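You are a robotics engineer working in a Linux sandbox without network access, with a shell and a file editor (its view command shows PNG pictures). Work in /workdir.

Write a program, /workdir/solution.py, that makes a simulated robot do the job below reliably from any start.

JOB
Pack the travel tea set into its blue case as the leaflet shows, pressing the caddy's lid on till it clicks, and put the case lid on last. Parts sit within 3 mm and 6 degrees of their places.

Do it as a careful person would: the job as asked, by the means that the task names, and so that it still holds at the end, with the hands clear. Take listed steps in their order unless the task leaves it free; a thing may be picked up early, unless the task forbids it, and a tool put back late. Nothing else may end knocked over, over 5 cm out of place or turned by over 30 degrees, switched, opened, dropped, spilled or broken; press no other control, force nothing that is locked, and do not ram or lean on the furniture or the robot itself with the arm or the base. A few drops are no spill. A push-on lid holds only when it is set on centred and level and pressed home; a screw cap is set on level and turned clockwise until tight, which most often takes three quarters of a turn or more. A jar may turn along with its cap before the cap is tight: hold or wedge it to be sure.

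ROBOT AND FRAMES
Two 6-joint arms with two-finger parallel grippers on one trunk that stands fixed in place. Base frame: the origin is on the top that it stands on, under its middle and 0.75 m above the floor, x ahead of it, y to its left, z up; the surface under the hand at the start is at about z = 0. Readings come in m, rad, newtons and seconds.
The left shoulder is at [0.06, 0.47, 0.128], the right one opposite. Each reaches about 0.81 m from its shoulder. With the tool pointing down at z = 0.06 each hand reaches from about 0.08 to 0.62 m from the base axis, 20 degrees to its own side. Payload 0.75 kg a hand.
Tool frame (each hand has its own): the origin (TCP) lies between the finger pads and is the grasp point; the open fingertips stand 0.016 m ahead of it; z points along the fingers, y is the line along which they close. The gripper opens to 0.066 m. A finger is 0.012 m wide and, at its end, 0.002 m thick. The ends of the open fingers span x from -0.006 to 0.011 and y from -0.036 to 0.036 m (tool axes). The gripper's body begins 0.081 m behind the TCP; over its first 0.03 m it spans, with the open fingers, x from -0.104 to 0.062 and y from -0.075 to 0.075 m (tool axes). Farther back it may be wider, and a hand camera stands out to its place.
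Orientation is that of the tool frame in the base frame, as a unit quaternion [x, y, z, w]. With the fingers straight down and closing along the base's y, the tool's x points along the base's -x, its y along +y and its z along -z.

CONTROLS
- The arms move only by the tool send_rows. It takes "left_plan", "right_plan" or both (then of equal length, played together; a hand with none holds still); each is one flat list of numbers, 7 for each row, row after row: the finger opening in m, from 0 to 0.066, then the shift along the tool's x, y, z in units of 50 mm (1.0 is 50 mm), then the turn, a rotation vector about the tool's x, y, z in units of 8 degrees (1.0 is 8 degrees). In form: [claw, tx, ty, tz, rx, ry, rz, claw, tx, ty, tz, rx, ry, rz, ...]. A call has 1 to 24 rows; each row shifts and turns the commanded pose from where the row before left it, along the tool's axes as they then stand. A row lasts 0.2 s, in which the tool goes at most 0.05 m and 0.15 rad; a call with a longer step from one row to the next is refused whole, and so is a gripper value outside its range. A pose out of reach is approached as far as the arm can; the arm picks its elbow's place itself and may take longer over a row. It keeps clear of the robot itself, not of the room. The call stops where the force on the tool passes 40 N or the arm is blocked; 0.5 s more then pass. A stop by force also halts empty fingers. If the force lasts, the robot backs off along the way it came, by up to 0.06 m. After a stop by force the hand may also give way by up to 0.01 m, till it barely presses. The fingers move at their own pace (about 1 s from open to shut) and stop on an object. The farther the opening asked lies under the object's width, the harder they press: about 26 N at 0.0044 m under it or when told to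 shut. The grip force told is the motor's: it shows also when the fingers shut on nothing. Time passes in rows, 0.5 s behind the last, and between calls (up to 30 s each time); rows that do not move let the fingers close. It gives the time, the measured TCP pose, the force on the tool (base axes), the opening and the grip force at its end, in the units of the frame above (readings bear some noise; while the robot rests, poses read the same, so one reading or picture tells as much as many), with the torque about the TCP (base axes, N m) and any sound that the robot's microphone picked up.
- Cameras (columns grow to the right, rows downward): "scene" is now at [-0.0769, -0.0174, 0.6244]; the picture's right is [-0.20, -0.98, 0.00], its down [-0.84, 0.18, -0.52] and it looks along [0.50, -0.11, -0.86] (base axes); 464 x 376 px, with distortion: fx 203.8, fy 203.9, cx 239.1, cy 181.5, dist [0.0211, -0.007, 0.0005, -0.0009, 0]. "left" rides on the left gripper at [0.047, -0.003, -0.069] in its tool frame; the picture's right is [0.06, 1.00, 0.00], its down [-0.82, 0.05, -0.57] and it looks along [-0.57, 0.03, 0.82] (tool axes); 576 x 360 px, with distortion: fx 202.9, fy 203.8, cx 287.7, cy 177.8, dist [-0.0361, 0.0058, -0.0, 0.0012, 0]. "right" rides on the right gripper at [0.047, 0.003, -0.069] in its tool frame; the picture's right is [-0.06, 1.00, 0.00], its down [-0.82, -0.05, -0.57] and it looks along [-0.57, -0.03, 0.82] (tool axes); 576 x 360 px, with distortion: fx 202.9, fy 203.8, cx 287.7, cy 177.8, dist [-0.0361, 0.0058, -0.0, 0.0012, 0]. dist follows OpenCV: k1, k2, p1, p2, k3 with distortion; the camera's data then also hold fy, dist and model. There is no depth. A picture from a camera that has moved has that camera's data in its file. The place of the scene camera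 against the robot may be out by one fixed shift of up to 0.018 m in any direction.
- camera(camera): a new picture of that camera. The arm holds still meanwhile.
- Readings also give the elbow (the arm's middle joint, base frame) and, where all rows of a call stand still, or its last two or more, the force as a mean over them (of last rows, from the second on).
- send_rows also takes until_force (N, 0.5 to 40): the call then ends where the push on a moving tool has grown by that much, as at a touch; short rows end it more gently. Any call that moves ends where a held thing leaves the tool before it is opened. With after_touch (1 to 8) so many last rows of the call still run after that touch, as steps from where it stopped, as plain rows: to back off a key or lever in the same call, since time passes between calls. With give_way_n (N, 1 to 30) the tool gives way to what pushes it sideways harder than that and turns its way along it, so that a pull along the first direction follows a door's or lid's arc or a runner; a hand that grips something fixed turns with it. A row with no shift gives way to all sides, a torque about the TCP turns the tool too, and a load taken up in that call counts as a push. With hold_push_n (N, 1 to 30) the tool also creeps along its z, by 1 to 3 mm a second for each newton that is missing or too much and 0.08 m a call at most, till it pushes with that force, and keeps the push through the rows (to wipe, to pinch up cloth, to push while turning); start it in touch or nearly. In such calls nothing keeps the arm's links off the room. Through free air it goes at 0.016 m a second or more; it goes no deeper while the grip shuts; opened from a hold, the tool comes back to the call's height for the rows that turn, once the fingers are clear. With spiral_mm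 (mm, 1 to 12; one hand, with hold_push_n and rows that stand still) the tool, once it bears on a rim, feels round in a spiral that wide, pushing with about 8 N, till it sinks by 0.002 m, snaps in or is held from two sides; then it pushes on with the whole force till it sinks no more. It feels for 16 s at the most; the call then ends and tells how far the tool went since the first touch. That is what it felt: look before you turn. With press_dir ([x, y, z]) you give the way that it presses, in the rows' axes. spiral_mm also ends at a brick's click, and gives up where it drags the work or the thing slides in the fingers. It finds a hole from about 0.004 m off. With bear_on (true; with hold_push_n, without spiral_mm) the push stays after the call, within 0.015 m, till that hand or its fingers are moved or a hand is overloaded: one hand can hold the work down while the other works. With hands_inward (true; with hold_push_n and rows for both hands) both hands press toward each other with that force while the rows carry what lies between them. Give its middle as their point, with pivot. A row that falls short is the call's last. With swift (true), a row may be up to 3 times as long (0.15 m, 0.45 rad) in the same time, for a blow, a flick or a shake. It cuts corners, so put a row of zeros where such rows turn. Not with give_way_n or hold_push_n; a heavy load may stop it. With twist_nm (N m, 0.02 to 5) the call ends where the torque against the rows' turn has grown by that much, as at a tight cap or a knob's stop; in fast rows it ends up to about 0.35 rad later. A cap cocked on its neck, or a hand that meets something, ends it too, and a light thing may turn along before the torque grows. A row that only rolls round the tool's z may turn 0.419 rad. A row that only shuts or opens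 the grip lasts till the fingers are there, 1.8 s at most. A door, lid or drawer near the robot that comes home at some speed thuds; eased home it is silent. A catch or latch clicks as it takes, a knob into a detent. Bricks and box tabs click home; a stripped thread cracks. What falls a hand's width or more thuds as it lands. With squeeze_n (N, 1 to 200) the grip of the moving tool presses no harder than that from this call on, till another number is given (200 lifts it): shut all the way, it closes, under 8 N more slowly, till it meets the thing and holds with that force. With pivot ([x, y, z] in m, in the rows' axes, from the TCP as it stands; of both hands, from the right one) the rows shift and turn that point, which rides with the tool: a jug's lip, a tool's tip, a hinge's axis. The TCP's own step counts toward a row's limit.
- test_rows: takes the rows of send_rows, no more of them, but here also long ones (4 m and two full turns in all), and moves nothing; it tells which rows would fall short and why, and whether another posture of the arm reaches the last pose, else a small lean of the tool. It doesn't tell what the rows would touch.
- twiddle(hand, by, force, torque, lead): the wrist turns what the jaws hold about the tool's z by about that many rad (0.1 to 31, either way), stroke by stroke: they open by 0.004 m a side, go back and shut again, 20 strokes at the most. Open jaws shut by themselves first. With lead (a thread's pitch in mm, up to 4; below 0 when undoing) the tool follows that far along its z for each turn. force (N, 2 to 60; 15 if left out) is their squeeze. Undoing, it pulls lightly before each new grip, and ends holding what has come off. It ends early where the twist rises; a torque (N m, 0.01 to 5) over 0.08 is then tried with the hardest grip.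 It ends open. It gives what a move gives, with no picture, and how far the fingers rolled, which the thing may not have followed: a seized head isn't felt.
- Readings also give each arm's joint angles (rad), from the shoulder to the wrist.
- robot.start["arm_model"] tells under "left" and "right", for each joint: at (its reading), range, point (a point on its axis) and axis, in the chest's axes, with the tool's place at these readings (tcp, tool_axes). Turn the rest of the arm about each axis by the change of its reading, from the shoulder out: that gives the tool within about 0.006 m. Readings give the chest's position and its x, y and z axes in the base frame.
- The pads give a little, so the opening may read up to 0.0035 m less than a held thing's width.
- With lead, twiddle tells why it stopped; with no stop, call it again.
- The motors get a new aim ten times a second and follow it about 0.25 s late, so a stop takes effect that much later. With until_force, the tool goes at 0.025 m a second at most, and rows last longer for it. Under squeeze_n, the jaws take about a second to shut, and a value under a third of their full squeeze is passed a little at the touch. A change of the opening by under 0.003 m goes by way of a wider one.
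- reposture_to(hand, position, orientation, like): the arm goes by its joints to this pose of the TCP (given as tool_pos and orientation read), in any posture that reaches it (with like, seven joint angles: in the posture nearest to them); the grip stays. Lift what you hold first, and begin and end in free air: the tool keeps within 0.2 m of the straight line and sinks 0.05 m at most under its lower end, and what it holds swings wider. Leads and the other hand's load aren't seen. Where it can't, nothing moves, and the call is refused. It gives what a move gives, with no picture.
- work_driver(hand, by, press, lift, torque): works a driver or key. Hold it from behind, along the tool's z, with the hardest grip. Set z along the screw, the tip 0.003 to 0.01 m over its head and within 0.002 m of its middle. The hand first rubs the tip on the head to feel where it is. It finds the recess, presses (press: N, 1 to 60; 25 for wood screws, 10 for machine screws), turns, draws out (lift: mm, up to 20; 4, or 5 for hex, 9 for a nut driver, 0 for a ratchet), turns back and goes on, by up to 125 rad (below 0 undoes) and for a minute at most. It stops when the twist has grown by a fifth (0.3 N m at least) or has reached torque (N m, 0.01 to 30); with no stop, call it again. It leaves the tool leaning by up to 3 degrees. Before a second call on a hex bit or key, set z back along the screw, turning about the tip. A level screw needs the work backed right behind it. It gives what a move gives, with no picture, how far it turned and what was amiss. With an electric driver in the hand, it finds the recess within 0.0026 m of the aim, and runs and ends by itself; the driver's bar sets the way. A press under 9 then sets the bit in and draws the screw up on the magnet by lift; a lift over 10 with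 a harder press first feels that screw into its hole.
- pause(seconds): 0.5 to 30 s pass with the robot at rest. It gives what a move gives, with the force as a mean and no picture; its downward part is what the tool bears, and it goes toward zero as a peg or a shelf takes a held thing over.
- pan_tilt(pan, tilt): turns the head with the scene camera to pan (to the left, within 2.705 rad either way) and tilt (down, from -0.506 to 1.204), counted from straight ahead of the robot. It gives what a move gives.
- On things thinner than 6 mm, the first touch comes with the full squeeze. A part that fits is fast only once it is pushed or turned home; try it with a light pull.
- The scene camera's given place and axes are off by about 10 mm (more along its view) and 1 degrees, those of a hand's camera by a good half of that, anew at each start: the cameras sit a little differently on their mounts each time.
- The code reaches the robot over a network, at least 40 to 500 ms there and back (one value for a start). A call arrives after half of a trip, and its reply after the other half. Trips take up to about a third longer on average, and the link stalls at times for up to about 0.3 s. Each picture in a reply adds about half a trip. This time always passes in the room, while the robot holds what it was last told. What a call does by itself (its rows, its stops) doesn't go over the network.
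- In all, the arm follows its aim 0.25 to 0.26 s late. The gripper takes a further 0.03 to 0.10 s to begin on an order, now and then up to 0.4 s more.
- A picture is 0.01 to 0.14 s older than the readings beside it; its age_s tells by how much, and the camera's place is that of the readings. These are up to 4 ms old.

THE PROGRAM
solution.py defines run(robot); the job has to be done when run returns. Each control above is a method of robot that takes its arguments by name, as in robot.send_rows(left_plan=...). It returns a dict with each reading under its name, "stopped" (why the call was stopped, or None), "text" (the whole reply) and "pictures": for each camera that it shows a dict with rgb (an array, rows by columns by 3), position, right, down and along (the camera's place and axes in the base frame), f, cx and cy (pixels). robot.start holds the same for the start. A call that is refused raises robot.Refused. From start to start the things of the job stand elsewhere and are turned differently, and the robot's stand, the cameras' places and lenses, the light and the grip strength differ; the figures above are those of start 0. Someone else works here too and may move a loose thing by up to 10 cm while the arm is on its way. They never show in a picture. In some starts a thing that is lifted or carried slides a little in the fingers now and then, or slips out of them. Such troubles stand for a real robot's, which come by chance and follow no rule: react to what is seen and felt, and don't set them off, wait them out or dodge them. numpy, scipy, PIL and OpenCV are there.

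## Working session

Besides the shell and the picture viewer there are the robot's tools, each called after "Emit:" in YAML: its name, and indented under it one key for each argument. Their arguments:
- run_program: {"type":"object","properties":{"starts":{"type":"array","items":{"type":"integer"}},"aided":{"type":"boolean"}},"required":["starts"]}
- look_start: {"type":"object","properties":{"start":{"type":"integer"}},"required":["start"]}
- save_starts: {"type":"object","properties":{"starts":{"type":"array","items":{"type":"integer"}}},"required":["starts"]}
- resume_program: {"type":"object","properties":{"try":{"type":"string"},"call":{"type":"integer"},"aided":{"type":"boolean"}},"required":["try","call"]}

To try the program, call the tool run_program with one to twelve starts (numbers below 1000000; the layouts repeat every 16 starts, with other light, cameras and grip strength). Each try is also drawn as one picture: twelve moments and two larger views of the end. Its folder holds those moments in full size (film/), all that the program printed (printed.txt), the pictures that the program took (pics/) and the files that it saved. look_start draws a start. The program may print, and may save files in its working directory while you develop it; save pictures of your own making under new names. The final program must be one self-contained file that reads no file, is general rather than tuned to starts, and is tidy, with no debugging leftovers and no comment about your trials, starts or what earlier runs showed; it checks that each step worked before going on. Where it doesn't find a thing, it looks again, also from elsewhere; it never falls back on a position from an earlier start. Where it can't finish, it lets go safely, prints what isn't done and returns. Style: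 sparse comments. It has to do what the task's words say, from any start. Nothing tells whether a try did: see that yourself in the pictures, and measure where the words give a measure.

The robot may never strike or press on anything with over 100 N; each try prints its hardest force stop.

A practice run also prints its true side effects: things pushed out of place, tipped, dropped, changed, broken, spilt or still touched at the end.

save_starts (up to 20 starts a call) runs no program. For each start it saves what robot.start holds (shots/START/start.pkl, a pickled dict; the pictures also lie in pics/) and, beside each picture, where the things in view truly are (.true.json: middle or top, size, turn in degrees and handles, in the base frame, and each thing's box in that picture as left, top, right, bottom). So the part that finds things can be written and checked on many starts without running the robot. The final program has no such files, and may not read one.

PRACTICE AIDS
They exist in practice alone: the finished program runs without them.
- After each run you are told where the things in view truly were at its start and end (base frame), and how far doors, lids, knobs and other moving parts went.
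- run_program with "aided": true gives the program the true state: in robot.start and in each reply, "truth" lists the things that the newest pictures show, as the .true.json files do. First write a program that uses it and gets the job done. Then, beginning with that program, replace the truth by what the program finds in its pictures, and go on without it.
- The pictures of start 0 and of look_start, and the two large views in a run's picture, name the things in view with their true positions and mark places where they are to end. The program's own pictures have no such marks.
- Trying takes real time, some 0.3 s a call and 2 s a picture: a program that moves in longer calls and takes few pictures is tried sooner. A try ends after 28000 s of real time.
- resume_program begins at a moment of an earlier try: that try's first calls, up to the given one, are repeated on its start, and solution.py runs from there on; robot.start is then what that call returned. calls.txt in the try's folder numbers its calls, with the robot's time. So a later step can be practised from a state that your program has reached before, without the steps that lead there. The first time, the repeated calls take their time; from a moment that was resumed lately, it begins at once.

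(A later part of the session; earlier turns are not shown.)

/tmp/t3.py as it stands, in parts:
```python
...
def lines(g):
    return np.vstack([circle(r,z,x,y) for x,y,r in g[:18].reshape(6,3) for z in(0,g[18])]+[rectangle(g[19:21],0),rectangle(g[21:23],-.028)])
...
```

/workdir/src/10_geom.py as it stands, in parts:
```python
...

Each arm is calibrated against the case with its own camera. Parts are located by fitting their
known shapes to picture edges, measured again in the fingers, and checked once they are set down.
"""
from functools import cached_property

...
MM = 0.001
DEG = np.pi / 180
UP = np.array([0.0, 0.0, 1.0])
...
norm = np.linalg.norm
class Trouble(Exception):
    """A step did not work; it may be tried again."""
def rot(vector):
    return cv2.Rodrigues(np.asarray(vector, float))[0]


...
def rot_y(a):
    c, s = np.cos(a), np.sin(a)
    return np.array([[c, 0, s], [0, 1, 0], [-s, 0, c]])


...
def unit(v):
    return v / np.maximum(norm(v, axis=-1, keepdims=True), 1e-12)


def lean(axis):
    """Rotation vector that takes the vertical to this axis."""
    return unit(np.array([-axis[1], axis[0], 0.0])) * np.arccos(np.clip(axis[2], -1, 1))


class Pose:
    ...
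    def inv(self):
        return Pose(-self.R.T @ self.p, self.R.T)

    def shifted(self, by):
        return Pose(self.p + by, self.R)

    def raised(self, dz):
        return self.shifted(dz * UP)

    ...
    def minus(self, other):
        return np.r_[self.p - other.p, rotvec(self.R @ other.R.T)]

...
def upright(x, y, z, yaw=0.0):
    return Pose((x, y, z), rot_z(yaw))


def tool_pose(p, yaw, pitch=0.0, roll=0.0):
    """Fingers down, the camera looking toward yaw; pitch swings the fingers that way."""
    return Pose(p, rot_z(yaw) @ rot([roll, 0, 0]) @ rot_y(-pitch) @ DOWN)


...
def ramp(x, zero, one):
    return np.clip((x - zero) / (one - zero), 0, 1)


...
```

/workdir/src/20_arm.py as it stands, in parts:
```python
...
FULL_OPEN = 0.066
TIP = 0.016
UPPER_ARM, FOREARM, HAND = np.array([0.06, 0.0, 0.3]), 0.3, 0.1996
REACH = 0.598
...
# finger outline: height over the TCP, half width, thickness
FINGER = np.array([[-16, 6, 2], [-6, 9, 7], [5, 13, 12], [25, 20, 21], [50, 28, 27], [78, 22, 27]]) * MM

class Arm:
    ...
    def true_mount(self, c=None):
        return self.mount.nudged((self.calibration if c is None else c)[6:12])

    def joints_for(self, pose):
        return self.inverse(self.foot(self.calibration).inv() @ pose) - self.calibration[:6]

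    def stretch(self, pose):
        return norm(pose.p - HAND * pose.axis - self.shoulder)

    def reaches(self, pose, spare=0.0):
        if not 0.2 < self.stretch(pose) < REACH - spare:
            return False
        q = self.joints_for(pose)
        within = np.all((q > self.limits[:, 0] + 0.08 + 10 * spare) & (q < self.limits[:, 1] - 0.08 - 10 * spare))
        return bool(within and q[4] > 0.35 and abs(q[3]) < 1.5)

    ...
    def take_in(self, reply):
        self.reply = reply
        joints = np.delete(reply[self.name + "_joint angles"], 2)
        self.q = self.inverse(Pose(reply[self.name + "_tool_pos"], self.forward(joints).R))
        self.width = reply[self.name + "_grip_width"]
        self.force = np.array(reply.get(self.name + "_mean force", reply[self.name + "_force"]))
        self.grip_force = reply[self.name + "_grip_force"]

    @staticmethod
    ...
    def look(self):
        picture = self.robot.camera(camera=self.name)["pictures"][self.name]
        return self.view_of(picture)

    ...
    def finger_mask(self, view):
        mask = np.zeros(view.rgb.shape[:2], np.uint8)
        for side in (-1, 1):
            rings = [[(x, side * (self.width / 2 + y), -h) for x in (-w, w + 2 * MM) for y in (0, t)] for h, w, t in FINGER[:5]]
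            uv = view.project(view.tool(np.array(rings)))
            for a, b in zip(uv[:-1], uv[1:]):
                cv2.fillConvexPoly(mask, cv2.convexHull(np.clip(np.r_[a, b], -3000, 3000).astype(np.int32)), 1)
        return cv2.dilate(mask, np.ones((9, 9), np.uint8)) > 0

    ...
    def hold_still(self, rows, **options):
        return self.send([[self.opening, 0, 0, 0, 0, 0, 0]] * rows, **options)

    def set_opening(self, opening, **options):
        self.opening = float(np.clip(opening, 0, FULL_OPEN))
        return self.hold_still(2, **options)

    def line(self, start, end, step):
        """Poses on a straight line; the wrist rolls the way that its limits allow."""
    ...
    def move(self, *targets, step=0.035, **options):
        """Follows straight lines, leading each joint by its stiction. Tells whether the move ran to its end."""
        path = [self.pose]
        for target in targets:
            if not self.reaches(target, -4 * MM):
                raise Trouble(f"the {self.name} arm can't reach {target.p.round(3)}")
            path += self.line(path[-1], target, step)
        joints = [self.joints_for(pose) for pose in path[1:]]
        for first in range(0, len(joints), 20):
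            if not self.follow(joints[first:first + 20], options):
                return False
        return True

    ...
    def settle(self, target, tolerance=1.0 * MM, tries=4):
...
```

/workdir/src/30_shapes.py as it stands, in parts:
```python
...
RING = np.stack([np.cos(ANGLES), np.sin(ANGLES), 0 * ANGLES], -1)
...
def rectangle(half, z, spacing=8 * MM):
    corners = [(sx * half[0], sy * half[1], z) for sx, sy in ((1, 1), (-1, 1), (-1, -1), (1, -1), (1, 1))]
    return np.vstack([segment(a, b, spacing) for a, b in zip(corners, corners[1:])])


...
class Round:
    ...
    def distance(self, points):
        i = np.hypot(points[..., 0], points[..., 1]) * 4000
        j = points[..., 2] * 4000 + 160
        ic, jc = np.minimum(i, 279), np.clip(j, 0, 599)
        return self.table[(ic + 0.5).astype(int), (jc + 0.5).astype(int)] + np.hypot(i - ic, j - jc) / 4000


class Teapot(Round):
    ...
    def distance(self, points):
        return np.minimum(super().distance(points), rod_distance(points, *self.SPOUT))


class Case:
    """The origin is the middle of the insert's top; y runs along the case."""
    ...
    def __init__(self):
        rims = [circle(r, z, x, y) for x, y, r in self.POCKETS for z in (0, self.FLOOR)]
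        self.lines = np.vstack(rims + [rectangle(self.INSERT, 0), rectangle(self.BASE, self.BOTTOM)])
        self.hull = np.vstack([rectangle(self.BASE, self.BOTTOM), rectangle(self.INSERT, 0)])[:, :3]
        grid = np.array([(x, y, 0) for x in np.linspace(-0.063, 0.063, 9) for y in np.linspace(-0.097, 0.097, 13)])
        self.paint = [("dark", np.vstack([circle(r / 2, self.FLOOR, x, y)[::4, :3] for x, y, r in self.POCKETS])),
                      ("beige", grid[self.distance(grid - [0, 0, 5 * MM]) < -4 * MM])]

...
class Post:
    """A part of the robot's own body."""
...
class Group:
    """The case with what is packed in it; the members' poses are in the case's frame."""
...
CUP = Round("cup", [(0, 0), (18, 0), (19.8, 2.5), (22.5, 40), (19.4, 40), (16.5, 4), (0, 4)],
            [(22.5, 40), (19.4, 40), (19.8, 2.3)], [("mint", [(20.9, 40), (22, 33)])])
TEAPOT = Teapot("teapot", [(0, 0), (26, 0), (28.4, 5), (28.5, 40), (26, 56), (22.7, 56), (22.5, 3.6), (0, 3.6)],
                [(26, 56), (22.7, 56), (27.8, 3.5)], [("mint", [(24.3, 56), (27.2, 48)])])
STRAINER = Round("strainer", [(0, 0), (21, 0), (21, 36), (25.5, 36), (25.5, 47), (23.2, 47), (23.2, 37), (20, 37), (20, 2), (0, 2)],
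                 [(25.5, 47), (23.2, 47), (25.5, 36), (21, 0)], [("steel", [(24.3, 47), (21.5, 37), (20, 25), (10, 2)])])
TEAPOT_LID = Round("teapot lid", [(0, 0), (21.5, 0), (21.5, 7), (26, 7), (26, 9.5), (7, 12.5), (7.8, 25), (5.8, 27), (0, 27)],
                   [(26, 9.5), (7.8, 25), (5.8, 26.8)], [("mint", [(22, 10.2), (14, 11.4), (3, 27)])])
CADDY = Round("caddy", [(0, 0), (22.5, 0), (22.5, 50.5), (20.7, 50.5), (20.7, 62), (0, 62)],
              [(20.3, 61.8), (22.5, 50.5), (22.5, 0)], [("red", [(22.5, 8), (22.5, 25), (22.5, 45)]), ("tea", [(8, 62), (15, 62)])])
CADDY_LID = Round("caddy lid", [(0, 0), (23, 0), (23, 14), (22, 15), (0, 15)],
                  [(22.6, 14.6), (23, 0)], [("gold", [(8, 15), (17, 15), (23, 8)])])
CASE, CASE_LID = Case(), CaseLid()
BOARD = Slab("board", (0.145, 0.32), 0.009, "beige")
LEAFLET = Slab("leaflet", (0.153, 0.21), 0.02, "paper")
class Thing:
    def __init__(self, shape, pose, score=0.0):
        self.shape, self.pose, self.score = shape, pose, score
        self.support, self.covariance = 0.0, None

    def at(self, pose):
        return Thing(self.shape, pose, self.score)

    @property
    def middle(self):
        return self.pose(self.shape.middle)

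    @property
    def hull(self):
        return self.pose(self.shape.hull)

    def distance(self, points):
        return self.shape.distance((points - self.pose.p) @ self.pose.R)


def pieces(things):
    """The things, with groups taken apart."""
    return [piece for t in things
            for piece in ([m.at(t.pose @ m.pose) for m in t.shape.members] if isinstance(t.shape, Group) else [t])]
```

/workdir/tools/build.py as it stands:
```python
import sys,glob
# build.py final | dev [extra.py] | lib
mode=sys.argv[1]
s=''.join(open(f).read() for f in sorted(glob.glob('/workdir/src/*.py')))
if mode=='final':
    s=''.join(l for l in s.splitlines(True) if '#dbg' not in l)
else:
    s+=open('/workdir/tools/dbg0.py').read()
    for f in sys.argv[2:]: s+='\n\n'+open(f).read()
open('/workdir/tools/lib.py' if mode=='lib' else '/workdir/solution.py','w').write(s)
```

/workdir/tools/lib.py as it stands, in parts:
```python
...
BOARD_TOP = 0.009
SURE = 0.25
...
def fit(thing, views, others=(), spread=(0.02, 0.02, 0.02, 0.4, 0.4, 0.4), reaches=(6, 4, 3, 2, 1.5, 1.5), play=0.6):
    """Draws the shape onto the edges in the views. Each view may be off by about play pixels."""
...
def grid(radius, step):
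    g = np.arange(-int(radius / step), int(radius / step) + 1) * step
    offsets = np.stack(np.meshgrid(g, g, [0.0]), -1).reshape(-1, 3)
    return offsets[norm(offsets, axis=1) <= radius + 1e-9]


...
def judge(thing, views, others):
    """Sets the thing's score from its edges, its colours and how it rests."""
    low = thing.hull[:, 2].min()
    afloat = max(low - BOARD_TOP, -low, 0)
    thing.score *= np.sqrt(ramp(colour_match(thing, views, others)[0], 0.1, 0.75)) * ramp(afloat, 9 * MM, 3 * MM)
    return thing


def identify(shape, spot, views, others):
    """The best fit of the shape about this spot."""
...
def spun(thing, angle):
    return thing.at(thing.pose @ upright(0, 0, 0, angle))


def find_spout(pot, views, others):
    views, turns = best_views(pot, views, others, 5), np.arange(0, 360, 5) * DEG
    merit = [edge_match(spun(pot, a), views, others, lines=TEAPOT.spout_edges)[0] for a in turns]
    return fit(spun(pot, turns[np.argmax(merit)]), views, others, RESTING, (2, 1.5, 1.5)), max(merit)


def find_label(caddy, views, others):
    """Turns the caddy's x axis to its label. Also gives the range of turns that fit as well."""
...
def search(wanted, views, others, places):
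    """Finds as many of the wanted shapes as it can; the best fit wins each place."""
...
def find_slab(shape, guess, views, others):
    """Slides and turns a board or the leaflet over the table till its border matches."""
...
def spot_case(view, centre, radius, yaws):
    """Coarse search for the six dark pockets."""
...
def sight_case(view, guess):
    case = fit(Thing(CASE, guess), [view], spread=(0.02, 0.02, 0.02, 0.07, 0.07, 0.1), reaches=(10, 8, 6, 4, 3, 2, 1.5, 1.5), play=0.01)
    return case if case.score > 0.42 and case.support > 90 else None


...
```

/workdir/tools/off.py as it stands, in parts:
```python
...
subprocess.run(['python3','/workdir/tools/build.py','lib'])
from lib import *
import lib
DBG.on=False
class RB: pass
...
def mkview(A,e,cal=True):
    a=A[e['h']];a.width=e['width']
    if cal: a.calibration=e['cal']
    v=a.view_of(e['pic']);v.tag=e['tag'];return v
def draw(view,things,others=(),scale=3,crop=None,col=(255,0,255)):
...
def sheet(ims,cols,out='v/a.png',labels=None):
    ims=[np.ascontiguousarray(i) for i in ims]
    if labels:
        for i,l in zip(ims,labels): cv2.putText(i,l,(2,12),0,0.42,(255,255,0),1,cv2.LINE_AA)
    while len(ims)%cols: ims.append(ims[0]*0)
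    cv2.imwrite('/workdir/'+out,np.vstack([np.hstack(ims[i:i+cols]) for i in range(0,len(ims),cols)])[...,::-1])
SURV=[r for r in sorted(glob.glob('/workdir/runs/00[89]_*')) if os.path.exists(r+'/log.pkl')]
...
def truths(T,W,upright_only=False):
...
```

```bash
cd /workdir && python3 - <<'E'
p='/workdir/src/20_arm.py';s=open(p).read()
s=s.replace("TIP = 0.016\n","TIP, PAD = 0.017, 0.0025  # the fingertips' middle along the tool's z and x\n")
s=s.replace("FINGER = np.array([[-16, 6, 2], [-6, 9, 7],","FINGER = np.array([[-17, 5.5, 2], [-6, 9, 7],")
s=s.replace("for x in (-w, w + 2 * MM) for y in (0, t)]","for x in (PAD - w, PAD + w) for y in (0, t)]")
s=s.replace('''    @property
    def pose(self):''','''    def eased(self, pose):
        """The pose, leaned away from the shoulder as far as it takes to bring it into reach."""
        step = rot(DEG * unit(np.cross(-pose.axis, self.shoulder - pose.p)))
        for _ in range(45):
            if self.stretch(pose) < REACH:
                break
            pose = Pose(pose.p, step @ pose.R)
        return pose

    @property
    def pose(self):''')
a=s.index("        path = [self.pose]");b=s.index("        for first in range(0, len(joints), 20)")
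s=s[:a]+'''        path = [self.pose]
        for target in targets:
            path += self.line(path[-1], target, step)
        path = [self.eased(pose) for pose in path[1:]]
        if not self.reaches(path[-1], -3 * MM):
            raise Trouble(f"the {self.name} arm can't reach {path[-1].p.round(3)}")
        joints = [self.joints_for(pose) for pose in path]
'''+s[b:]
s=s.replace('''        self.grip_force = reply[self.name + "_grip_force"]
''','')
open(p,'w').write(s)
p='/workdir/src/30_shapes.py';s=open(p).read()
s=s.replace("[rectangle(self.INSERT, 0), rectangle(self.BASE, self.BOTTOM)])\n        self.hull","[rectangle(self.INSERT, 0), rectangle(self.INSERT, self.LEDGE), rectangle(self.BASE, self.BOTTOM)])\n        self.hull")
open(p,'w').write(s)
E
cat > src/60_plan.py <<'E'


# ---------------------------------------------------------------- planning

Handling = namedtuple("Handling", "contact tips width entry")
# height at which the pads touch, height of the fingertips, width there, and how deep the part goes into its place
HANDLING = {shape: Handling(*np.array(measures) * MM) for shape, measures in {
    TEAPOT: (37, 28, 57, 19), STRAINER: (43, 38, 51, 36), TEAPOT_LID: (23, 14.5, 15.6, 7), CUP: (38, 26, 45, 19),
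    CADDY: (44, 33, 45, 19), CADDY_LID: (8, 2.5, 46, 12), CASE_LID: (113, 101, 12, 11)}.items()}
Plan = namedtuple("Plan", "cost arm grip goal direct")
YAWS = np.arange(0, 360, 15) * DEG
HOVER = 12 * MM
BODY = np.array([(x, y, -h) for x in (-20, 20) for y in np.linspace(-75, 75, 9) for h in (78, 102)]
                + [(x, y, -h) for x in (40, 62) for y in (-22, 0, 22) for h in (72, 105)]
                + [(x, y, -h) for x in (-45, -70, -95, -118) for y in (-25, 0, 25) for h in (95, 145)]
                + [(x, y, -h) for x, y, _ in 35 * RING[::5] for h in (130, 170, 210, 240)]) * MM
ROBOT = [Thing(Post(*post), Pose()) for post in (
    ((0, 0, 0), (0, 0, 0.05), 0.04), ((0, 0, 0), (-0.04, 0, 0.6), 0.022),
    ((0.06, 0.47, -0.05), (0.06, 0.47, 0.08), 0.085), ((0.06, -0.47, -0.05), (0.06, -0.47, 0.08), 0.085))]


def hand_points(opening):
    sections = [[np.interp(h, FINGER[:, 0], FINGER[:, k]) for k in range(3)] for h in np.array([-17, -11, -4, 4, 14, 25, 38, 52, 66]) * MM]
    fingers = [(PAD + x * w, side * (opening / 2 + y), -h) for h, w, t in sections for side in (-1, 1) for x in (-1, 0, 1) for y in (0, t)]
    return np.vstack([fingers, BODY])


def gaps(points, obstacles, within=0.03):
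    """Distances from the points to the table and to each obstacle that comes near."""
    out = [points[:, 2].min()]
    for thing in pieces(obstacles):
        near = points[norm(points - thing.middle, axis=1) < thing.shape.bound + within]
        if len(near):
            out.append(thing.distance(near).min())
    return np.array(out)


def wide_opening(shape):
    return min(FULL_OPEN, HANDLING[shape].width + (16 * MM if HANDLING[shape].width > 0.03 else 24 * MM))


def slack_opening(shape):
    return min(FULL_OPEN, HANDLING[shape].width + 8 * MM)


def grip_pose(shape, yaw, pitch):
    """The tool's pose in the part's frame."""
    contact, tips = HANDLING[shape][:2]
    overlap = np.clip((contact - tips - 5.5 * MM * abs(np.sin(pitch))) / np.cos(pitch), 4 * MM, 14 * MM)
    return tool_pose(contact * UP, yaw, pitch) @ Pose((-PAD, 0, overlap - TIP))


def way_in(pose):
    return pose.axis if pose.tilt < 40 * DEG else UP


def pitches(part):
    if part.pose.tilt > 40 * DEG:
        return np.array([-60, -50, -40, 40, 50, 60]) * DEG
    return np.array([-16, -8, 0, 8, 16] if part.shape is CADDY_LID else [-27, -18, -9, 0, 9, 18, 27]) * DEG


def grip_costs(arm, part, tilts, opening, rise, obstacles, landmarks=None):
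    """How awkward it is to have the hand on the part there, for each pitch and yaw of the grip."""
    costs = np.full((len(tilts), len(YAWS)), np.inf)
    points, way, mount = hand_points(opening), way_in(part.pose), arm.true_mount()
    obstacles = [o for o in pieces(obstacles) if o.distance(part.middle) < 0.25]
    for (i, pitch), (j, yaw) in product(enumerate(tilts), enumerate(YAWS)):
        if part.shape is CASE_LID and abs(np.cos(yaw)) > 0.01 or part.shape is TEAPOT and abs(np.cos(yaw)) < 0.6:
            continue
        tool = part.pose @ grip_pose(part.shape, yaw, pitch)
        top = tool.shifted(rise * way)
        if abs(tool.R[2, 1]) > 0.5 or not (arm.reaches(tool, 6 * MM) and arm.reaches(top, 3 * MM)):
            continue
        clear = gaps(np.vstack([tool(points) + step * way for step in (0, 0.012, 0.03)]), obstacles)
        if clear.min() < 0.5 * MM:
            continue
        q = arm.joints_for(tool)
        costs[i, j] = (6 * ramp(clear, 12 * MM, 0) ** 2).sum() + (pitch / (20 * DEG)) ** 2 + (lean(-tool.axis) ** 2).sum() * 3
        costs[i, j] += ramp(arm.stretch(top), 0.56, REACH) ** 2 + 2 * ramp(abs(q[5]), 2.2, 3.0) ** 2
        if landmarks is not None:
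            x, y, z = (top @ mount).inv()(landmarks).T
            costs[i, j] += 2 * ramp(np.mean((y > -0.85 * z) & (y < -0.15 * z) & (np.abs(x) < 1.3 * z)), 0.35, 0.05)
    return costs


def best_carry(pick, place, turns):
    """The cheapest grip for a carry: cost, pitch index, yaw index, and the turn in yaw steps added at the goal."""
    total = np.array([pick + np.roll(place, -turn, axis=1) for turn in turns])
    k, i, j = np.unravel_index(total.argmin(), total.shape)
    return total[k, i, j], i, j, turns[k]


def route(arm, target, obstacles, load=None):
    """Way points up, across and down to the target, as low as is clear."""
    start, points = arm.pose, hand_points(max(arm.opening, arm.width))
    if load:
        points = np.vstack([points, load.hull])
    for height in np.arange(0.06 if load else 0.11, 0.36, 0.012):
        a, b = (pose.raised(max(height - pose.p[2], 0)) for pose in (start, target))
        path = [arm.eased(pose) for pose in [a, *arm.line(a, b, 0.02)]]
        if all(gaps(pose(points), obstacles).min() > 0.016 for pose in path):
            return [a, b, target]
    raise Trouble(f"the {arm.name} arm finds no clear way")


def vantage(arm, point, distance, yaw, pitch=0.0, roll=0.0):
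    """The tool pose that shows the point above the fingers in the hand's picture."""
    camera = tool_pose(np.zeros(3), yaw, pitch, roll) @ arm.true_mount()
    return tool_pose(point - camera(distance * unit(np.array([0, -0.4, 1]))), yaw, pitch, roll)
E
sed -i 's/^from functools import cached_property/from collections import namedtuple\nfrom functools import cached_property\nfrom itertools import permutations, product/' src/10_geom.py
cat > src/70_task.py <<'E'


# ---------------------------------------------------------------- the job

# x, y, z, yaw and pitch of the tool for pictures that cover each arm's side of the table
SURVEY = {"right": [(0.32, -0.09, 0.24, 50, -5), (0.17, -0.08, 0.27, 10, -15), (0.28, -0.36, 0.3, 0, -15), (0.35, -0.23, 0.29, 80, -15)],
          "left": [(0.36, 0.33, 0.27, 0, -15), (0.17, 0.27, 0.27, -10, -15), (0.13, 0.08, 0.27, -80, -15), (0.31, 0.14, 0.25, -45, -10)]}
SMALL_PARTS = [TEAPOT, STRAINER, TEAPOT_LID, CUP, CUP, CUP, CUP, CADDY, CADDY_LID]
STEADY = (2 * MM, 2 * MM, 2 * MM, 0.012, 0.012, 0.02)


def pocket(index, yaw=0.0):
    return upright(*Case.POCKETS[index, :2], Case.FLOOR, yaw)


class Packer:
    def __init__(self, robot):
        self.robot = robot
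        self.arms = [Arm(robot, "right"), Arm(robot, "left")]
        self.case = None
        self.board = None
        self.fixed = list(ROBOT)
        self.loose = []
        self.packed = []
        self.views = []
        self.holding = None

    def obstacles(self, but=None):
        return [thing for thing in [self.case, self.board, *self.fixed, *self.loose] if thing and thing is not but]

    def screens(self, but=None):
        """What may hide a thing from a camera."""
        return [thing for thing in self.obstacles(but) if thing is not self.board and thing not in ROBOT]

    def other(self, arm):
        return self.arms[1 - self.arms.index(arm)]

    # ---- moving and looking

    def travel(self, arm, target):
        load = self.holding[1] if self.holding and self.holding[0] is arm else None
        for _ in range(3):
            if arm.move(*route(arm, target, self.obstacles(), load)):
                return
            if arm.reply["stopped"]:
                break
        raise Trouble(f"the {arm.name} arm was held up on its way")

    def park(self, arm):
        target = tool_pose((0.22, -0.4 * arm.side, 0.28), 0.4 * arm.side)
        if norm(arm.pose.p - target.p) > 0.03:
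            self.travel(arm, target)

    def look_from(self, arm, pose):
        self.park(self.other(arm))
        self.travel(arm, pose)
        return arm.look()

    def look_round(self, arm, point, distance, angles):
        """Pictures of a point from those of these sides that the arm can get to."""
        views = []
        for yaw, pitch, roll in np.array(angles) * DEG:
            pose = arm.eased(vantage(arm, point, distance, yaw * arm.side, pitch, roll * arm.side))
            if arm.reaches(pose, -MM) and gaps(pose(hand_points(FULL_OPEN)), self.obstacles()).min() > 0.025:
                views.append(self.look_from(arm, pose))
        return views

    def survey(self, arm, shift=0.0):
        return [self.look_from(arm, tool_pose((x - shift, y, z + shift), yaw * DEG + 12 * shift * arm.side, pitch * DEG))
                for x, y, z, yaw, pitch in SURVEY[arm.name]]

    def table_places(self, centre=(0.25, 0.0), radius=0.56):
        places = grid(radius, 6 * MM) + [centre[0], centre[1], 0]
        places = places[(places[:, 0] > -0.03) & (places[:, 0] < 0.56)]
        for thing in self.fixed:
            places = places[(thing.distance(places + 0.02 * UP) > 0.012) & (thing.distance(places + 0.06 * UP) > 0.0)]
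        return places

    # ---- getting to know the table

    def first_sight_of_case(self, views):
        for view in views:
            coarse = spot_case(view, view.pose.p, 0.25, np.arange(-40, 41, 8) * DEG)
            case = sight_case(view, spot_case(view, coarse.p, 0.02, coarse.yaw + np.arange(-6, 7, 3) * DEG))
            if case:
                return case.pose
        return None

    def calibrate(self, guess):
        """Calibrates on all pictures so far, first from rough sightings, then from close ones."""
        for rough in (True, False):
            sightings = []
            for view in self.views:
                view.place()
                near = spot_case(view, guess.p, 0.05, guess.yaw + np.arange(-8, 9, 4) * DEG) if rough else guess
                sightings.append((view, sight_case(view, near)))
            sightings = [(view, case) for view, case in sightings if case]
            if not sightings:
                raise Trouble("the case is not to be seen")
            guess = calibrate(sightings)
        for view in self.views:
            view.place()
        self.case = Thing(Group([Thing(CASE, Pose())]), guess)
        DBG.say('calibrated', len(sightings), np.abs(DBG.res).max()) #dbg

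    def explore(self):
        for arm in self.arms:
            guess = self.case and self.case.pose
            for shift in (0.0, 0.04):
                views = self.survey(arm, shift)
                self.views += views
                guess = guess or self.first_sight_of_case(views)
                if guess:
                    break
            else:
                raise Trouble("the case is not to be seen")
            self.calibrate(guess)
            self.loose = search([CASE_LID], self.views, [self.case], self.table_places()[::5])
            self.views += self.look_round(arm, self.case.pose.p, 0.21, [(55, 5, 0), (130, 0, -15), (-20, 10, 15)])
        self.calibrate(self.case.pose)
        x, y, _ = self.case.pose.p
        self.board = find_slab(BOARD, upright(x, y, BOARD_TOP), self.views, self.screens())
        self.fixed.append(find_slab(LEAFLET, Pose((x + 0.2, y, 0.138), rot_y(-60 * DEG)), self.views, self.screens()))
        self.loose += search(SMALL_PARTS, self.views, self.screens(), self.table_places())
        self.loose = [self.levelled(self.oriented(thing, self.views, self.screens(thing))) for thing in self.loose]
        DBG.say('found', *[f'{t.shape.name}:{t.score:.2f}' for t in self.loose]) #dbg
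        DBG.world(self) #dbg

    def oriented(self, thing, views, others):
        if thing.shape is TEAPOT:
            return find_spout(thing, views, others)[0]
        if thing.shape is CADDY:
            return find_label(thing, views, others)[0]
        return thing

    def levelled(self, thing):
        """Takes a part that stands wholly on or off the board as upright, and a lying one as level."""
        base = thing.pose(RING * 0.018)
        on_board = self.board.distance(base * [1, 1, 0] + (BOARD_TOP - 2 * MM) * UP) < 0
        flat = on_board.all() or not on_board.any()
        if thing.shape is not CASE_LID and thing.pose.tilt < (10 if flat else 4) * DEG:
            centre = thing.shape.height * UP
            return thing.at(upright(*(thing.pose(centre) - centre), thing.pose.yaw))
        if abs(thing.pose.tilt - np.pi / 2) < 30 * DEG and thing.shape in (CUP, STRAINER):
            return spun(thing, np.arctan2(thing.pose.R[2, 1], thing.pose.R[2, 0]))
        return thing

    def hunt(self, shape, near):
        """Looks for a part that isn't where it was thought to be: first about that place, then all over."""
        arm = min(self.arms, key=lambda a: norm(a.shoulder - near))
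        self.release_all()
        views = self.look_round(arm, near * [1, 1, 0], 0.3, [(20, -10, 0), (100, -10, 0), (-50, -10, 0)])
        for attempt in range(3):
            places = self.table_places(near, 0.16) if attempt == 0 else self.table_places()
            found = search([shape], views, self.screens(), places[::5] if shape is CASE_LID else places)
            if found:
                self.loose.append(self.levelled(self.oriented(found[0], views, self.screens())))
                return
            if attempt < 2:
                views += self.survey(self.other(arm), 0.04 * attempt) + self.survey(arm, 0.04 * attempt)
        raise Trouble(f"the {shape.name} is not to be found")

    # ---- choosing how to carry

    def pick_costs(self, arm, part, tilts):
        return grip_costs(arm, part, tilts, wide_opening(part.shape), 0.03, self.obstacles(part))

    def place_costs(self, arm, part, goal, tilts):
        rise = HANDLING[part.shape].entry + HOVER + (0.065 if part.shape is CASE_LID else 0)
        landmarks = None if part.shape is CASE_LID else self.case.pose(CASE.lines[::9, :3])
        return grip_costs(arm, part.at(goal), tilts, slack_opening(part.shape), rise, self.obstacles(part), landmarks)

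    def free_spots(self, part, count):
        """Clear places on the board, near the middle between the arms."""
        spots = self.board.pose(grid(0.35, 0.015))
        spots = spots[(np.abs(self.board.pose.inv()(spots)[:, :2]) < BOARD.half - 0.035).all(1)]
        room = np.min([o.distance(spots + h * UP) for o in self.screens(part) for h in (0.008, 0.025, 0.05)], 0)
        merit = np.minimum(room, 0.07) - 0.3 * np.maximum(np.max([norm(spots - a.shoulder, axis=1) for a in self.arms], 0) - 0.54, 0)
        merit[room < part.shape.radius + 8 * MM] = -np.inf
        chosen = []
        while len(chosen) < count and np.isfinite(merit.max()):
            chosen.append(upright(*spots[merit.argmax()]))
            merit[norm(spots - chosen[-1].p, axis=1) < 0.05] = -np.inf
        return chosen

    def plan(self, part, slot):
        """The best carry to the slot, or to a free spot from which the next grip gets there."""
        shape, goal, every = part.shape, self.case.pose @ slot, list(range(len(YAWS)))
        turns = {TEAPOT: [0], CADDY: [0], CASE_LID: [0, len(YAWS) // 2]}.get(shape, every)
        tilts, level = pitches(part), pitches(part.at(goal))
        pick = {arm: self.pick_costs(arm, part, tilts) for arm in self.arms}
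        place = {arm: self.place_costs(arm, part, goal, level) for arm in self.arms}

        def option(arm, carry, where, extra, direct):
            cost, i, j, turn = carry
            return Plan(cost + extra, arm, grip_pose(shape, YAWS[j], tilts[i]), where @ upright(0, 0, 0, YAWS[turn]), direct)

        plans = [option(arm, best_carry(pick[arm], place[arm], turns), slot, 0, True) for arm in self.arms if part.pose.tilt < 40 * DEG]
        if shape is not CASE_LID and min([p.cost for p in plans], default=np.inf) > RELAY_COST + 3:
            for spot in self.free_spots(part, 3):
                drop = {arm: self.place_costs(arm, part, spot, tilts) for arm in self.arms}
                again = {arm: grip_costs(arm, part.at(spot), level, wide_opening(shape), 0.03, self.obstacles(part)) for arm in self.arms}
                for turn in every:
                    onward = min(best_carry(np.roll(again[a], -turn, axis=1), place[a], turns)[0] for a in self.arms)
                    plans += [option(arm, best_carry(pick[arm], drop[arm], [turn]), self.case.pose.inv() @ spot, onward + RELAY_COST, False)
                              for arm in self.arms]
        best = min(plans, key=lambda p: p.cost, default=None)
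        if best is None or not np.isfinite(best.cost):
            raise Trouble(f"neither hand can get the {shape.name} to its place")
        return best

    def choose_cup(self, slots):
        """The cup for the first of these slots, so that the others are served well too."""
        cups = [thing for thing in self.loose if thing.shape is CUP]
        level, every = pitches(Thing(CUP, Pose())), list(range(len(YAWS)))
        picks = [[self.pick_costs(arm, cup, level) for arm in self.arms] for cup in cups]
        places = [[self.place_costs(arm, cups[0], self.case.pose @ slot, level) for arm in self.arms] for slot in slots[:len(cups)]]
        cost = np.array([[min(RELAY_COST + 6, *(best_carry(a, b, every)[0] for a, b in zip(pick, place))) for pick in picks] for place in places])
        order = min(permutations(range(len(cups)), len(cost)), key=lambda o: cost[range(len(cost)), o] @ 0.9 ** np.arange(len(cost)))
        return cups[order[0]]

    # ---- picking up

    def look_at_part(self, arm, part, views):
        """Measures the part anew from above. If it has moved, that is noted and the carry is planned again."""
        views.append(arm.look())
        others = self.screens(part)
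        seen = judge(fit(part, views, others, (4 * MM, 4 * MM, 3 * MM, 0.1, 0.1, 0.1), (6, 4, 3, 2, 1.5, 1.5)), views[-1:], others)
        DBG.seen(arm, 'look', part, seen, views[-1], others) #dbg
        if seen.score < SURE + 0.05 or norm(seen.middle - part.middle) > 8 * MM:
            self.loose.remove(part)
            self.last_place = part.middle
            raise Trouble(f"the {part.shape.name} is not where it was")
        part.pose = self.levelled(seen).pose

    def descend(self, arm, target, limit=6.0, step=4 * MM):
        """Goes gently to the target; gives by how much a touch kept the tool from it."""
        way, left = unit(target.p - arm.pose.p), np.inf
        for _ in range(5):
            arrived = arm.move(target, step=step, until_force=limit)
            before, left = left, (target.p - arm.pose.p) @ way
            DBG.say('   down', arrived, arm.reply['stopped'], arm.pose.minus(target)[:3] * 1000, arm.force) #dbg
            if arrived or before - left < 1.0 * MM:
                break
        return left

    def pick(self, arm, part, grip):
        shape, views = part.shape, []
        self.park(self.other(arm))
        arm.opening = FULL_OPEN
        self.travel(arm, (part.pose @ grip).shifted(0.075 * way_in(part.pose)))
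        self.look_at_part(arm, part, views)
        clear = shape.height - HANDLING[shape].tips + 0.012
        arm.move((part.pose @ grip).shifted(clear * way_in(part.pose)), step=0.015)
        self.look_at_part(arm, part, views)
        target, way = part.pose @ grip, way_in(part.pose)
        arm.opening = wide_opening(shape)
        arm.settle(target.shifted((clear - 6 * MM) * way), 1.5 * MM)
        if self.descend(arm, target) > 5 * MM:
            raise Trouble(f"the fingers met something on the way to the {shape.name}")
        arm.settle(target, 1.2 * MM, 3)
        DBG.say('  grasp error', arm.pose.minus(target)[:3] * 1000) #dbg
        arm.set_opening(0)
        DBG.say('  width', arm.width * 1000, arm.reply[arm.name + '_grip_force']) #dbg
        if abs(arm.width - HANDLING[shape].width + 1.5 * MM) > 5 * MM:
            raise Trouble(f"the fingers did not close on the {shape.name}")
        load = part.at(arm.pose.inv() @ part.pose)
        load.pose.p[1] -= load.pose(HANDLING[shape].contact * UP)[1]
        self.loose.remove(part)
        self.holding, self.last_place = (arm, load), part.middle
        arm.move(arm.pose.raised(0.02), step=6 * MM)
        self.check_load(arm.look())

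    def check_load(self, view):
        """Measures how the part sits in the fingers."""
        arm, load = self.holding
        held = load.at(view.tool @ load.pose)
        seen = fit(held, [view], (), (3 * MM, 3 * MM, 3 * MM, 0.08, 0.08, 0.08), (12, 8, 5, 3, 2, 1.5, 1.5), play=0.01)
        DBG.seen(arm, 'hand', held, seen, view, ()) #dbg
        if abs(arm.width - HANDLING[load.shape].width + 1.5 * MM) > 5 * MM:
            raise Trouble(f"the {load.shape.name} slipped out of the fingers")
        load.pose = view.tool.inv() @ seen.pose
        return seen

    # ---- setting down

    def sight_goal(self, view, goal, others):
        """The goal's pose as this picture has it."""
        seen = fit(self.case, [view], others + self.screens(self.case), STEADY, (5, 3, 2, 1.5, 1.5), play=0.01)
        DBG.seen(view.arm, 'case', self.case, seen, view, others) #dbg
        return seen.pose @ goal

    def set_down(self, goal, direct):
        arm, load = self.holding
        entry = HANDLING[load.shape].entry if direct else 0.0
        self.travel(arm, (self.case.pose @ goal).raised(entry + HOVER) @ load.pose.inv())
        for attempt in range(4):
            for gap in (4 * MM, 2.5 * MM):
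                view = arm.look()
                target = self.sight_goal(view, goal, [self.check_load(view)]) @ load.pose.inv()
                arm.settle(target.raised(entry + gap), 0.7 * MM)
                DBG.say('  hover error', arm.pose.minus(target.raised(entry + gap))[:3] * 1000) #dbg
            left = self.descend(arm, target.raised(-3 * MM), step=3 * MM) - 3 * MM
            DBG.say('  left', left * 1000) #dbg
            DBG.tag = 'down'; arm.look() #dbg
            if left < 3 * MM:
                break
            arm.move(target.raised(entry + HOVER), step=5 * MM)
        else:
            raise Trouble(f"the {load.shape.name} does not go in")
        if load.shape is CADDY_LID and direct: #dbg
            DBG.say(arm.hold_still(12, hold_push_n=25)['text'][:300], arm.pose.minus(target)[:3] * 1000) #dbg
        part = load.at(arm.pose @ load.pose)
        arm.set_opening(slack_opening(load.shape))
        self.holding = None
        arm.move(arm.pose.raised(load.shape.height - HANDLING[load.shape].tips + 0.012), step=6 * MM)
        arm.opening = FULL_OPEN
        arm.move(arm.pose.raised(0.025))
        return part

    def inspect(self, arm, part, slot):
        """Looks at the part just set down. Tells whether it sits in the slot."""
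        view, others = arm.look(), self.screens()
        seen = fit(part, [view], others, (3 * MM, 3 * MM, 3 * MM, 0.06, 0.06, 0.06), (8, 5, 3, 2, 1.5, 1.5), play=0.01)
        DBG.seen(arm, 'set', part, seen, view, others) #dbg
        local = self.sight_goal(view, Pose(), [seen]).inv() @ seen.pose
        error = local.minus(slot)
        DBG.say('  seated', error[:3] * 1000, error[3:] / DEG) #dbg
        if norm(error[:3]) < 3 * MM and local.tilt < 5 * DEG:
            self.packed.append(part.at(upright(*local.p[:2], slot.p[2], local.yaw)))
            self.case = Thing(Group([Thing(CASE, Pose()), *self.packed]), self.case.pose)
            return True
        self.loose.append(self.levelled(part.at(self.case.pose @ local)))
        return False

    def release_all(self):
        for arm in self.arms:
            if arm.opening < FULL_OPEN:
                arm.set_opening(FULL_OPEN)
        self.holding = None

    def pack(self, shape, slots):
        """Brings one part of this shape into the first of the slots."""
        self.last_place = self.case.pose.p
        for _ in range(4):
            try:
                if not any(thing.shape is shape for thing in self.loose):
                    self.hunt(shape, self.last_place)
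                part = self.choose_cup(slots) if shape is CUP else next(t for t in self.loose if t.shape is shape)
                plan = self.plan(part, slots[0])
                DBG.plan(self, part, plan) #dbg
                self.pick(plan.arm, part, plan.grip)
                if self.inspect(plan.arm, self.set_down(plan.goal, plan.direct), slots[0]):
                    return True
            except Trouble as trouble:
                print(trouble)
                return False #dbg
        return False

    def on_top_of(self, shape, height):
        return next(part for part in self.packed if part.shape is shape).pose.raised(height)


RELAY_COST = 5.0


def run(robot):
    packer = Packer(robot)
    cups = [pocket(k) for k in (2, 3, 4, 5)]
    steps = [(TEAPOT, lambda: [pocket(0, -np.pi / 2)]),
             (STRAINER, lambda: [packer.on_top_of(TEAPOT, 20 * MM)]),
             (TEAPOT_LID, lambda: [packer.on_top_of(STRAINER, 40 * MM)]),
             *[(CUP, lambda k=k: cups[k:]) for k in range(4)],
             (CADDY, lambda: [pocket(1, np.pi)]),
             (CADDY_LID, lambda: [packer.on_top_of(CADDY, 50.5 * MM)])]
    packer.explore()
    for shape, slots in steps:
        if not packer.pack(shape, slots()):
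            break
E
cat > tools/dbg0.py <<'E'


import pickle, time, traceback
np.set_printoptions(suppress=True, linewidth=200, precision=1, floatmode='fixed')
class _Dbg:
    def __init__(s): s.log = []; s.tag = ''; s.truth = None; s.calls = []; s.on = True; s.fits = []; s.lines = []; s.t = 0; s.worlds = []
    def view(s, v, pic):
        if not s.on: return
        v.n = len(s.log)
        s.log.append(dict(h=v.arm.name, tag=s.tag, pic={**pic, 'rgb': None, 'png': cv2.imencode('.png', np.asarray(pic['rgb']))[1]}, cal=v.arm.calibration.copy(), beige=v.arm.beige, width=v.arm.width, truth=s.truth, t=v.arm.reply['t']))
    def sent(s, arm, rows, opt):
        s.t = arm.reply['t']
        s.calls.append(dict(h=arm.name, n=len(rows), opt=opt, q=arm.q, p=arm.pose.p, F=arm.force, w=arm.width, t=arm.reply['t'], tag=s.tag, stopped=arm.reply['stopped'], text=arm.reply['text']))
        if arm.reply.get('truth'): s.truth = arm.reply['truth']
    def say(s, *a):
        if s.on: s.lines.append('%4.0f ' % s.t + ' '.join('%.2f' % x if isinstance(x, float) else str(x) for x in a))
    def pk(s, t): return [(o.shape.name, o.pose.p, o.pose.R) for o in pieces(t)]
    def seen(s, arm, what, before, after, view, others):
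        if not s.on: return
        s.fits.append(dict(n=view.n, what=what, before=s.pk([before]), after=s.pk([after]), others=s.pk([o for o in others if o not in ROBOT]), score=after.score))
        d = after.pose.minus(before.pose); d[:3] = after.middle - before.middle
        x = view.tool.inv() @ after.pose
        s.say(f'  #{view.n} {what} {after.shape.name} s={after.score:.2f} n={after.support:.0f}', d[:3] * 1000, d[3:] / DEG, *([x(HANDLING[after.shape].contact * UP) * 1000] if what == 'hand' else []))
    def plan(s, pk, part, plan):
        t = part.pose @ plan.grip; g = pk.case.pose @ plan.goal @ plan.grip
        yaw = lambda T: round(np.degrees(np.arctan2(-T.R[1, 0], -T.R[0, 0])))
        s.say(f'PLAN {part.shape.name} at', part.pose.p * 1000, f'tilt {part.pose.tilt / DEG:.0f} {plan.arm.name} cost {plan.cost:.1f} pitch {np.degrees(np.arcsin(plan.grip.R[2, 0])):.0f} yaw {yaw(t)}->{yaw(g)}', 'direct' if plan.direct else 'RELAY')
    def world(s, pk): s.worlds.append(s.pk([o for o in pk.obstacles() if o not in ROBOT]))
    def save(s, robot):
        open('debug.txt', 'w').write('\n'.join(s.lines) + '\n')
        pickle.dump(dict(log=s.log, start=dict(robot.start), calls=s.calls, fits=s.fits, worlds=s.worlds), open('log.pkl', 'wb'))
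DBG = _Dbg()
_print = print
def print(*a):
    DBG.say('PRINT', *a); _print(*a)
_run = run
def run(robot):
    t0 = time.time()
    try: _run(robot)
    except Exception: print(traceback.format_exc()[-700:])
    print('real %.0f s, cpu %.0f s, %d pictures, %d calls, t=%.0f' % (time.time() - t0, time.process_time(), len(DBG.log), len(DBG.calls), DBG.t))
    DBG.save(robot)
E
python3 - <<'E'
p='/workdir/tools/off.py';s=open(p).read()
s=s.replace("    if cal: a.calibration=e['cal']\n","    if cal: a.calibration=e['cal'];a.beige=e.get('beige',a.beige)\n    if e['pic']['rgb'] is None: e['pic']['rgb']=cv2.imdecode(e['pic']['png'],1)\n")
s=s.replace("from lib import *\n","from lib import *\nimport builtins;print=builtins.print\n")
open(p,'w').write(s)
E
cat > tools/tplan.py <<'E'
# dry run of the planner on the survey data
import sys;sys.path.insert(0,'/workdir/tools')
from off import *
for r in SURV[int(sys.argv[1])::2]:
    d,A,V,case,W=survey(r);rb=RB();rb.start=d['start'];pk=Packer(rb);pk.arms=[A['right'],A['left']]
    pk.case=Thing(Group([Thing(CASE,Pose())]),case.pose);T=truths(d['start']['truth'],W)
    pk.board=Thing(BOARD,case.pose.shifted([-.05,-.03,-.028]));pk.fixed.append(Thing(LEAFLET,Pose(case.pose.p+[.182,-.02,.101],rot_y(-60*DEG))))
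    for t in T:
        if t.tilt>1: t.pose=identify(t.shape,t.middle,V,[case]).pose
        if t.shape is CADDY: t.pose=t.pose@upright(0,0,0,-np.pi/2)
        if t.shape is TEAPOT and t.tilt>1: t.pose=find_spout(t,V,[case])[0].pose
    pk.loose=T;cups=[pocket(k) for k in(2,3,4,5)];s=r[-8:];t0=time.time()
    steps=[(TEAPOT,lambda:[pocket(0,-np.pi/2)]),(STRAINER,lambda:[pk.on_top_of(TEAPOT,20*MM)]),(TEAPOT_LID,lambda:[pk.on_top_of(STRAINER,40*MM)]),*[(CUP,lambda k=k:cups[k:]) for k in range(4)],(CADDY,lambda:[pocket(1,np.pi)]),(CADDY_LID,lambda:[pk.on_top_of(CADDY,50.5*MM)]),(CASE_LID,lambda:[upright(0,0,Case.LEDGE)])]
    for shape,sl in steps:
        sl=sl();s+=' |'
        for k in range(4):
            part=pk.choose_cup(sl) if shape is CUP else next(t for t in pk.loose if t.shape is shape)
            try: p=pk.plan(part,sl[0])
            except Trouble as e: s+=' FAIL';break
            s+=' %s%.0f/%.0f%s'%(p.arm.name[0],np.degrees(np.arcsin(p.grip.R[2,0])),p.cost,'' if p.direct else '>')
            if p.direct: break
            part.pose=pk.case.pose@p.goal
        pk.loose.remove(part);pk.packed.append(part.at(sl[0]));pk.case=Thing(Group([Thing(CASE,Pose()),*pk.packed]),case.pose)
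    print(s,'%.0fs'%(time.time()-t0),flush=True)
E
export OMP_NUM_THREADS=1 OPENBLAS_NUM_THREADS=1; (python3 tools/tplan.py 0 > /tmp/o0 2>&1 & sleep 2; python3 tools/tplan.py 1 > /tmp/o1 2>&1; wait); cat /tmp/o0 /tmp/o1
```

```text
_start17 | l0/0 | l-9/3 | l0/0 | r0/1 | l0/1 | l-9/2 | r-9/2 | r0/0 | r0/6 | r-9/1 6s
_start51 | l0/1 | l-9/3 | l0/1 | r0/1 | l0/1 | l-9/2 | r-9/2 | r-27/5 | r0/6 | r-9/1 6s
start105 | l0/0 | l-9/3 | l0/0 | r0/1 | l0/1 | l-9/2 | r0/1 | r-9/1 | r8/4 | r-9/1 6s
start156 | l0/2 | l-9/3 | l-9/1 | r0/1 | l0/1 | l-9/2 | r-9/2 | r0/0 | r0/6 | r-9/1 6s
start190 | l0/1 | l-9/3 | l0/0 | r0/1 | l0/1 | l-9/2 | r0/1 | r0/0 | r0/6 | r-9/1 6s
_start36 | l0/1 | l-9/3 | l-9/1 | r0/1 | l0/1 | l-9/2 | r-18/3 | r0/0 | r0/6 | r-9/1 6s
_start34 | l0/0 | l-9/3 | l0/0 | r0/1 | l0/1 | r0/1 | r0/2 | r0/0 | r-16/8 | r-9/1 6s
_start70 | l-9/1 | l9/5 | l-9/1 | r0/1 | l0/1 | r0/1 | r0/1 | r0/0 | r0/6 | r0/0 6s
start139 | l0/0 | l0/3 | l0/0 | l0/2 | l0/1 | l0/1 | r0/1 | r0/0 | r-8/5 | r-18/3 6s
start173 | l0/0 | l-9/3 | l0/0 | r0/1 | l0/1 | l-9/2 | r0/1 | r0/0 | r-16/8 | r-9/1 7s
start207 | l0/1 | l-9/3 | l0/0 | r0/1 | l0/1 | l-9/2 | r0/1 | r0/0 | r8/6 | r-9/1 7s
_start88 | l0/0 | l0/3 | l0/0 | l-9/2 | l0/1 | l0/1 | r0/1 | l40/18> r0/0 | r0/6 | r-18/3 8s
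```

```bash
cd /workdir && python3 tools/build.py dev && python3 -c "import ast;ast.parse(open('solution.py').read())"
```

```text
(no output)
```

Emit:
run_program:
  starts: [0]
  aided: true

```text
start 0: the program ran to its end; ended at 98 s after 34 calls; force stops 0; side effects: none; picture: runs/010_start0/film.png
truly, at the start (base frame, m): green tea cup middle [0.225, 0.119, 0.029], turned -165.0 degrees; green tea cup middle [0.095, 0.165, 0.02], turned 20.0 degrees; green tea cup middle [0.162, 0.027, 0.029], turned 161.0 degrees; green tea cup middle [0.378, 0.29, 0.02], turned 39.0 degrees; green travel teapot middle [0.385, 0.198, 0.037], turned -90.0 degrees; steel tea strainer middle [0.385, 0.125, 0.033], turned -90.0 degrees; green teapot lid middle [0.3, 0.205, 0.023], turned -90.0 degrees; red tea caddy middle [0.413, -0.193, 0.04], turned 172.0 degrees; blue case lid middle [0.255, -0.351, 0.069], turned 149.0 degrees; gold caddy lid middle [0.212, -0.078, 0.017], turned -132.0 degrees; tea set case middle [0.35, -0.04, 0.023], turned -90.0 degrees; tea set work board middle [0.3, -0.07, 0.005], turned -90.0 degrees; wooden bead middle [0.243, 0.28, 0.021], turned 10.0 degrees; wooden bead middle [0.251, 0.293, 0.021], turned 135.0 degrees; wooden bead middle [0.229, 0.287, 0.021], turned -14.0 degrees; tea set leaflet middle [0.552, -0.06, 0.133], turned -90.0 degrees
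truly, at the end (base frame, m): green tea cup middle [0.225, 0.119, 0.029], turned -165.0 degrees; green tea cup middle [0.095, 0.165, 0.02], turned 20.0 degrees; green tea cup middle [0.162, 0.027, 0.029], turned 161.0 degrees; green tea cup middle [0.378, 0.29, 0.02], turned 39.0 degrees; green travel teapot middle [0.411, 0.183, 0.037], turned -91.0 degrees; steel tea strainer middle [0.385, 0.125, 0.033], turned -90.0 degrees; green teapot lid middle [0.3, 0.205, 0.023], turned -90.0 degrees; red tea caddy middle [0.413, -0.193, 0.04], turned 172.0 degrees; blue case lid middle [0.255, -0.351, 0.069], turned 149.0 degrees; gold caddy lid middle [0.212, -0.078, 0.017], turned -132.0 degrees; wooden bead middle [0.251, 0.293, 0.021], turned 135.0 degrees; wooden bead middle [0.243, 0.28, 0.021], turned 10.0 degrees; wooden bead middle [0.257, 0.307, 0.021], turned -100.0 degrees; plastic spatula middle [0.479, 0.357, 0.033], turned -149.0 degrees; blue jumbo whiteboard marker middle [0.489, 0.366, 0.043], turned -168.0 degrees; marker cap middle [0.479, 0.351, 0.017], turned -87.0 degrees
truly, parts that move: case lid turns from 0 (shut) to 170 (open) degrees: -0 at the start, -0 to -0 on the way, -0 at the end; upper notebook cover turns from 0 (shut) to 178 (open) degrees: -0 at the start, -0 to -0 on the way, -0 at the end
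the teapot is not where it was
real 161 s, cpu 48 s, 15 pictures, 19 calls, t=98
```

```bash
cd /workdir && cat runs/010_start0/debug.txt; cat runs/010_start0/calls.txt | cut -c1-150 | tail -8; cat > tools/show.py <<'E'
# show.py run n1 n2 ... [crop]: overlays of logged fits
import sys;sys.path.insert(0,'/workdir/tools')
from off import *
SH={s.name:s for s in [CUP,TEAPOT,STRAINER,TEAPOT_LID,CADDY,CADDY_LID,CASE,CASE_LID,BOARD,LEAFLET]}
def th(L): return [Thing(SH[n],Pose(p,R)) for n,p,R in L]
if __name__=='__main__':
    r=glob.glob('/workdir/runs/*'+sys.argv[1])[-1];d,A=load(r);ims=[];lab=[]
    full='full' in sys.argv
    for n in [int(a) for a in sys.argv[2:] if a.isdigit()]:
        v=mkview(A,d['log'][n]);F=[f for f in d['fits'] if f['n']==n]
        v.rgb=np.clip(v.rgb*(115/np.percentile(v.rgb[:200],70)),0,255).astype(np.uint8)
        T=[t for f in F for t in th(f['after'])]
        im=draw(v,T,scale=2)
        ims.append(cv2.resize(im,(576,360),interpolation=cv2.INTER_AREA) if full else im[:520,296:856]);lab.append('#%d '%n+' '.join('%s %.2f'%(f['what'],f['score']) for f in F))
    sheet(ims,min(3,len(ims)),labels=lab)
E
python3 tools/show.py 010_start0 14 full
```

```text
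  14 calibrated 4 0.58
  44 calibrated 10 0.62
  65 calibrated 13 0.89
  65 found case lid:0.61 cup:0.57 caddy lid:0.56 cup:0.54 cup:0.49 cup:0.48 teapot lid:0.47 teapot:0.45 caddy:0.44 strainer:0.35
  65 PLAN teapot at [384.5 205.6   9.5] tilt 0 left cost 0.5 pitch 0 yaw 74->75 direct
  98   #14 look teapot s=0.00 n=7 [ 0.9 -3.3 -1.3] [1.6 1.0 0.8]
  98 PRINT the teapot is not where it was
  98 PRINT real 161 s, cpu 48 s, 15 pictures, 19 calls, t=98
27 55.3 s camera
28 58.6 s send_rows
29 58.7 s camera
30 63.4 s send_rows
31 65.0 s send_rows
32 65.1 s camera
33 97.9 s send_rows
34 98.0 s camera
```

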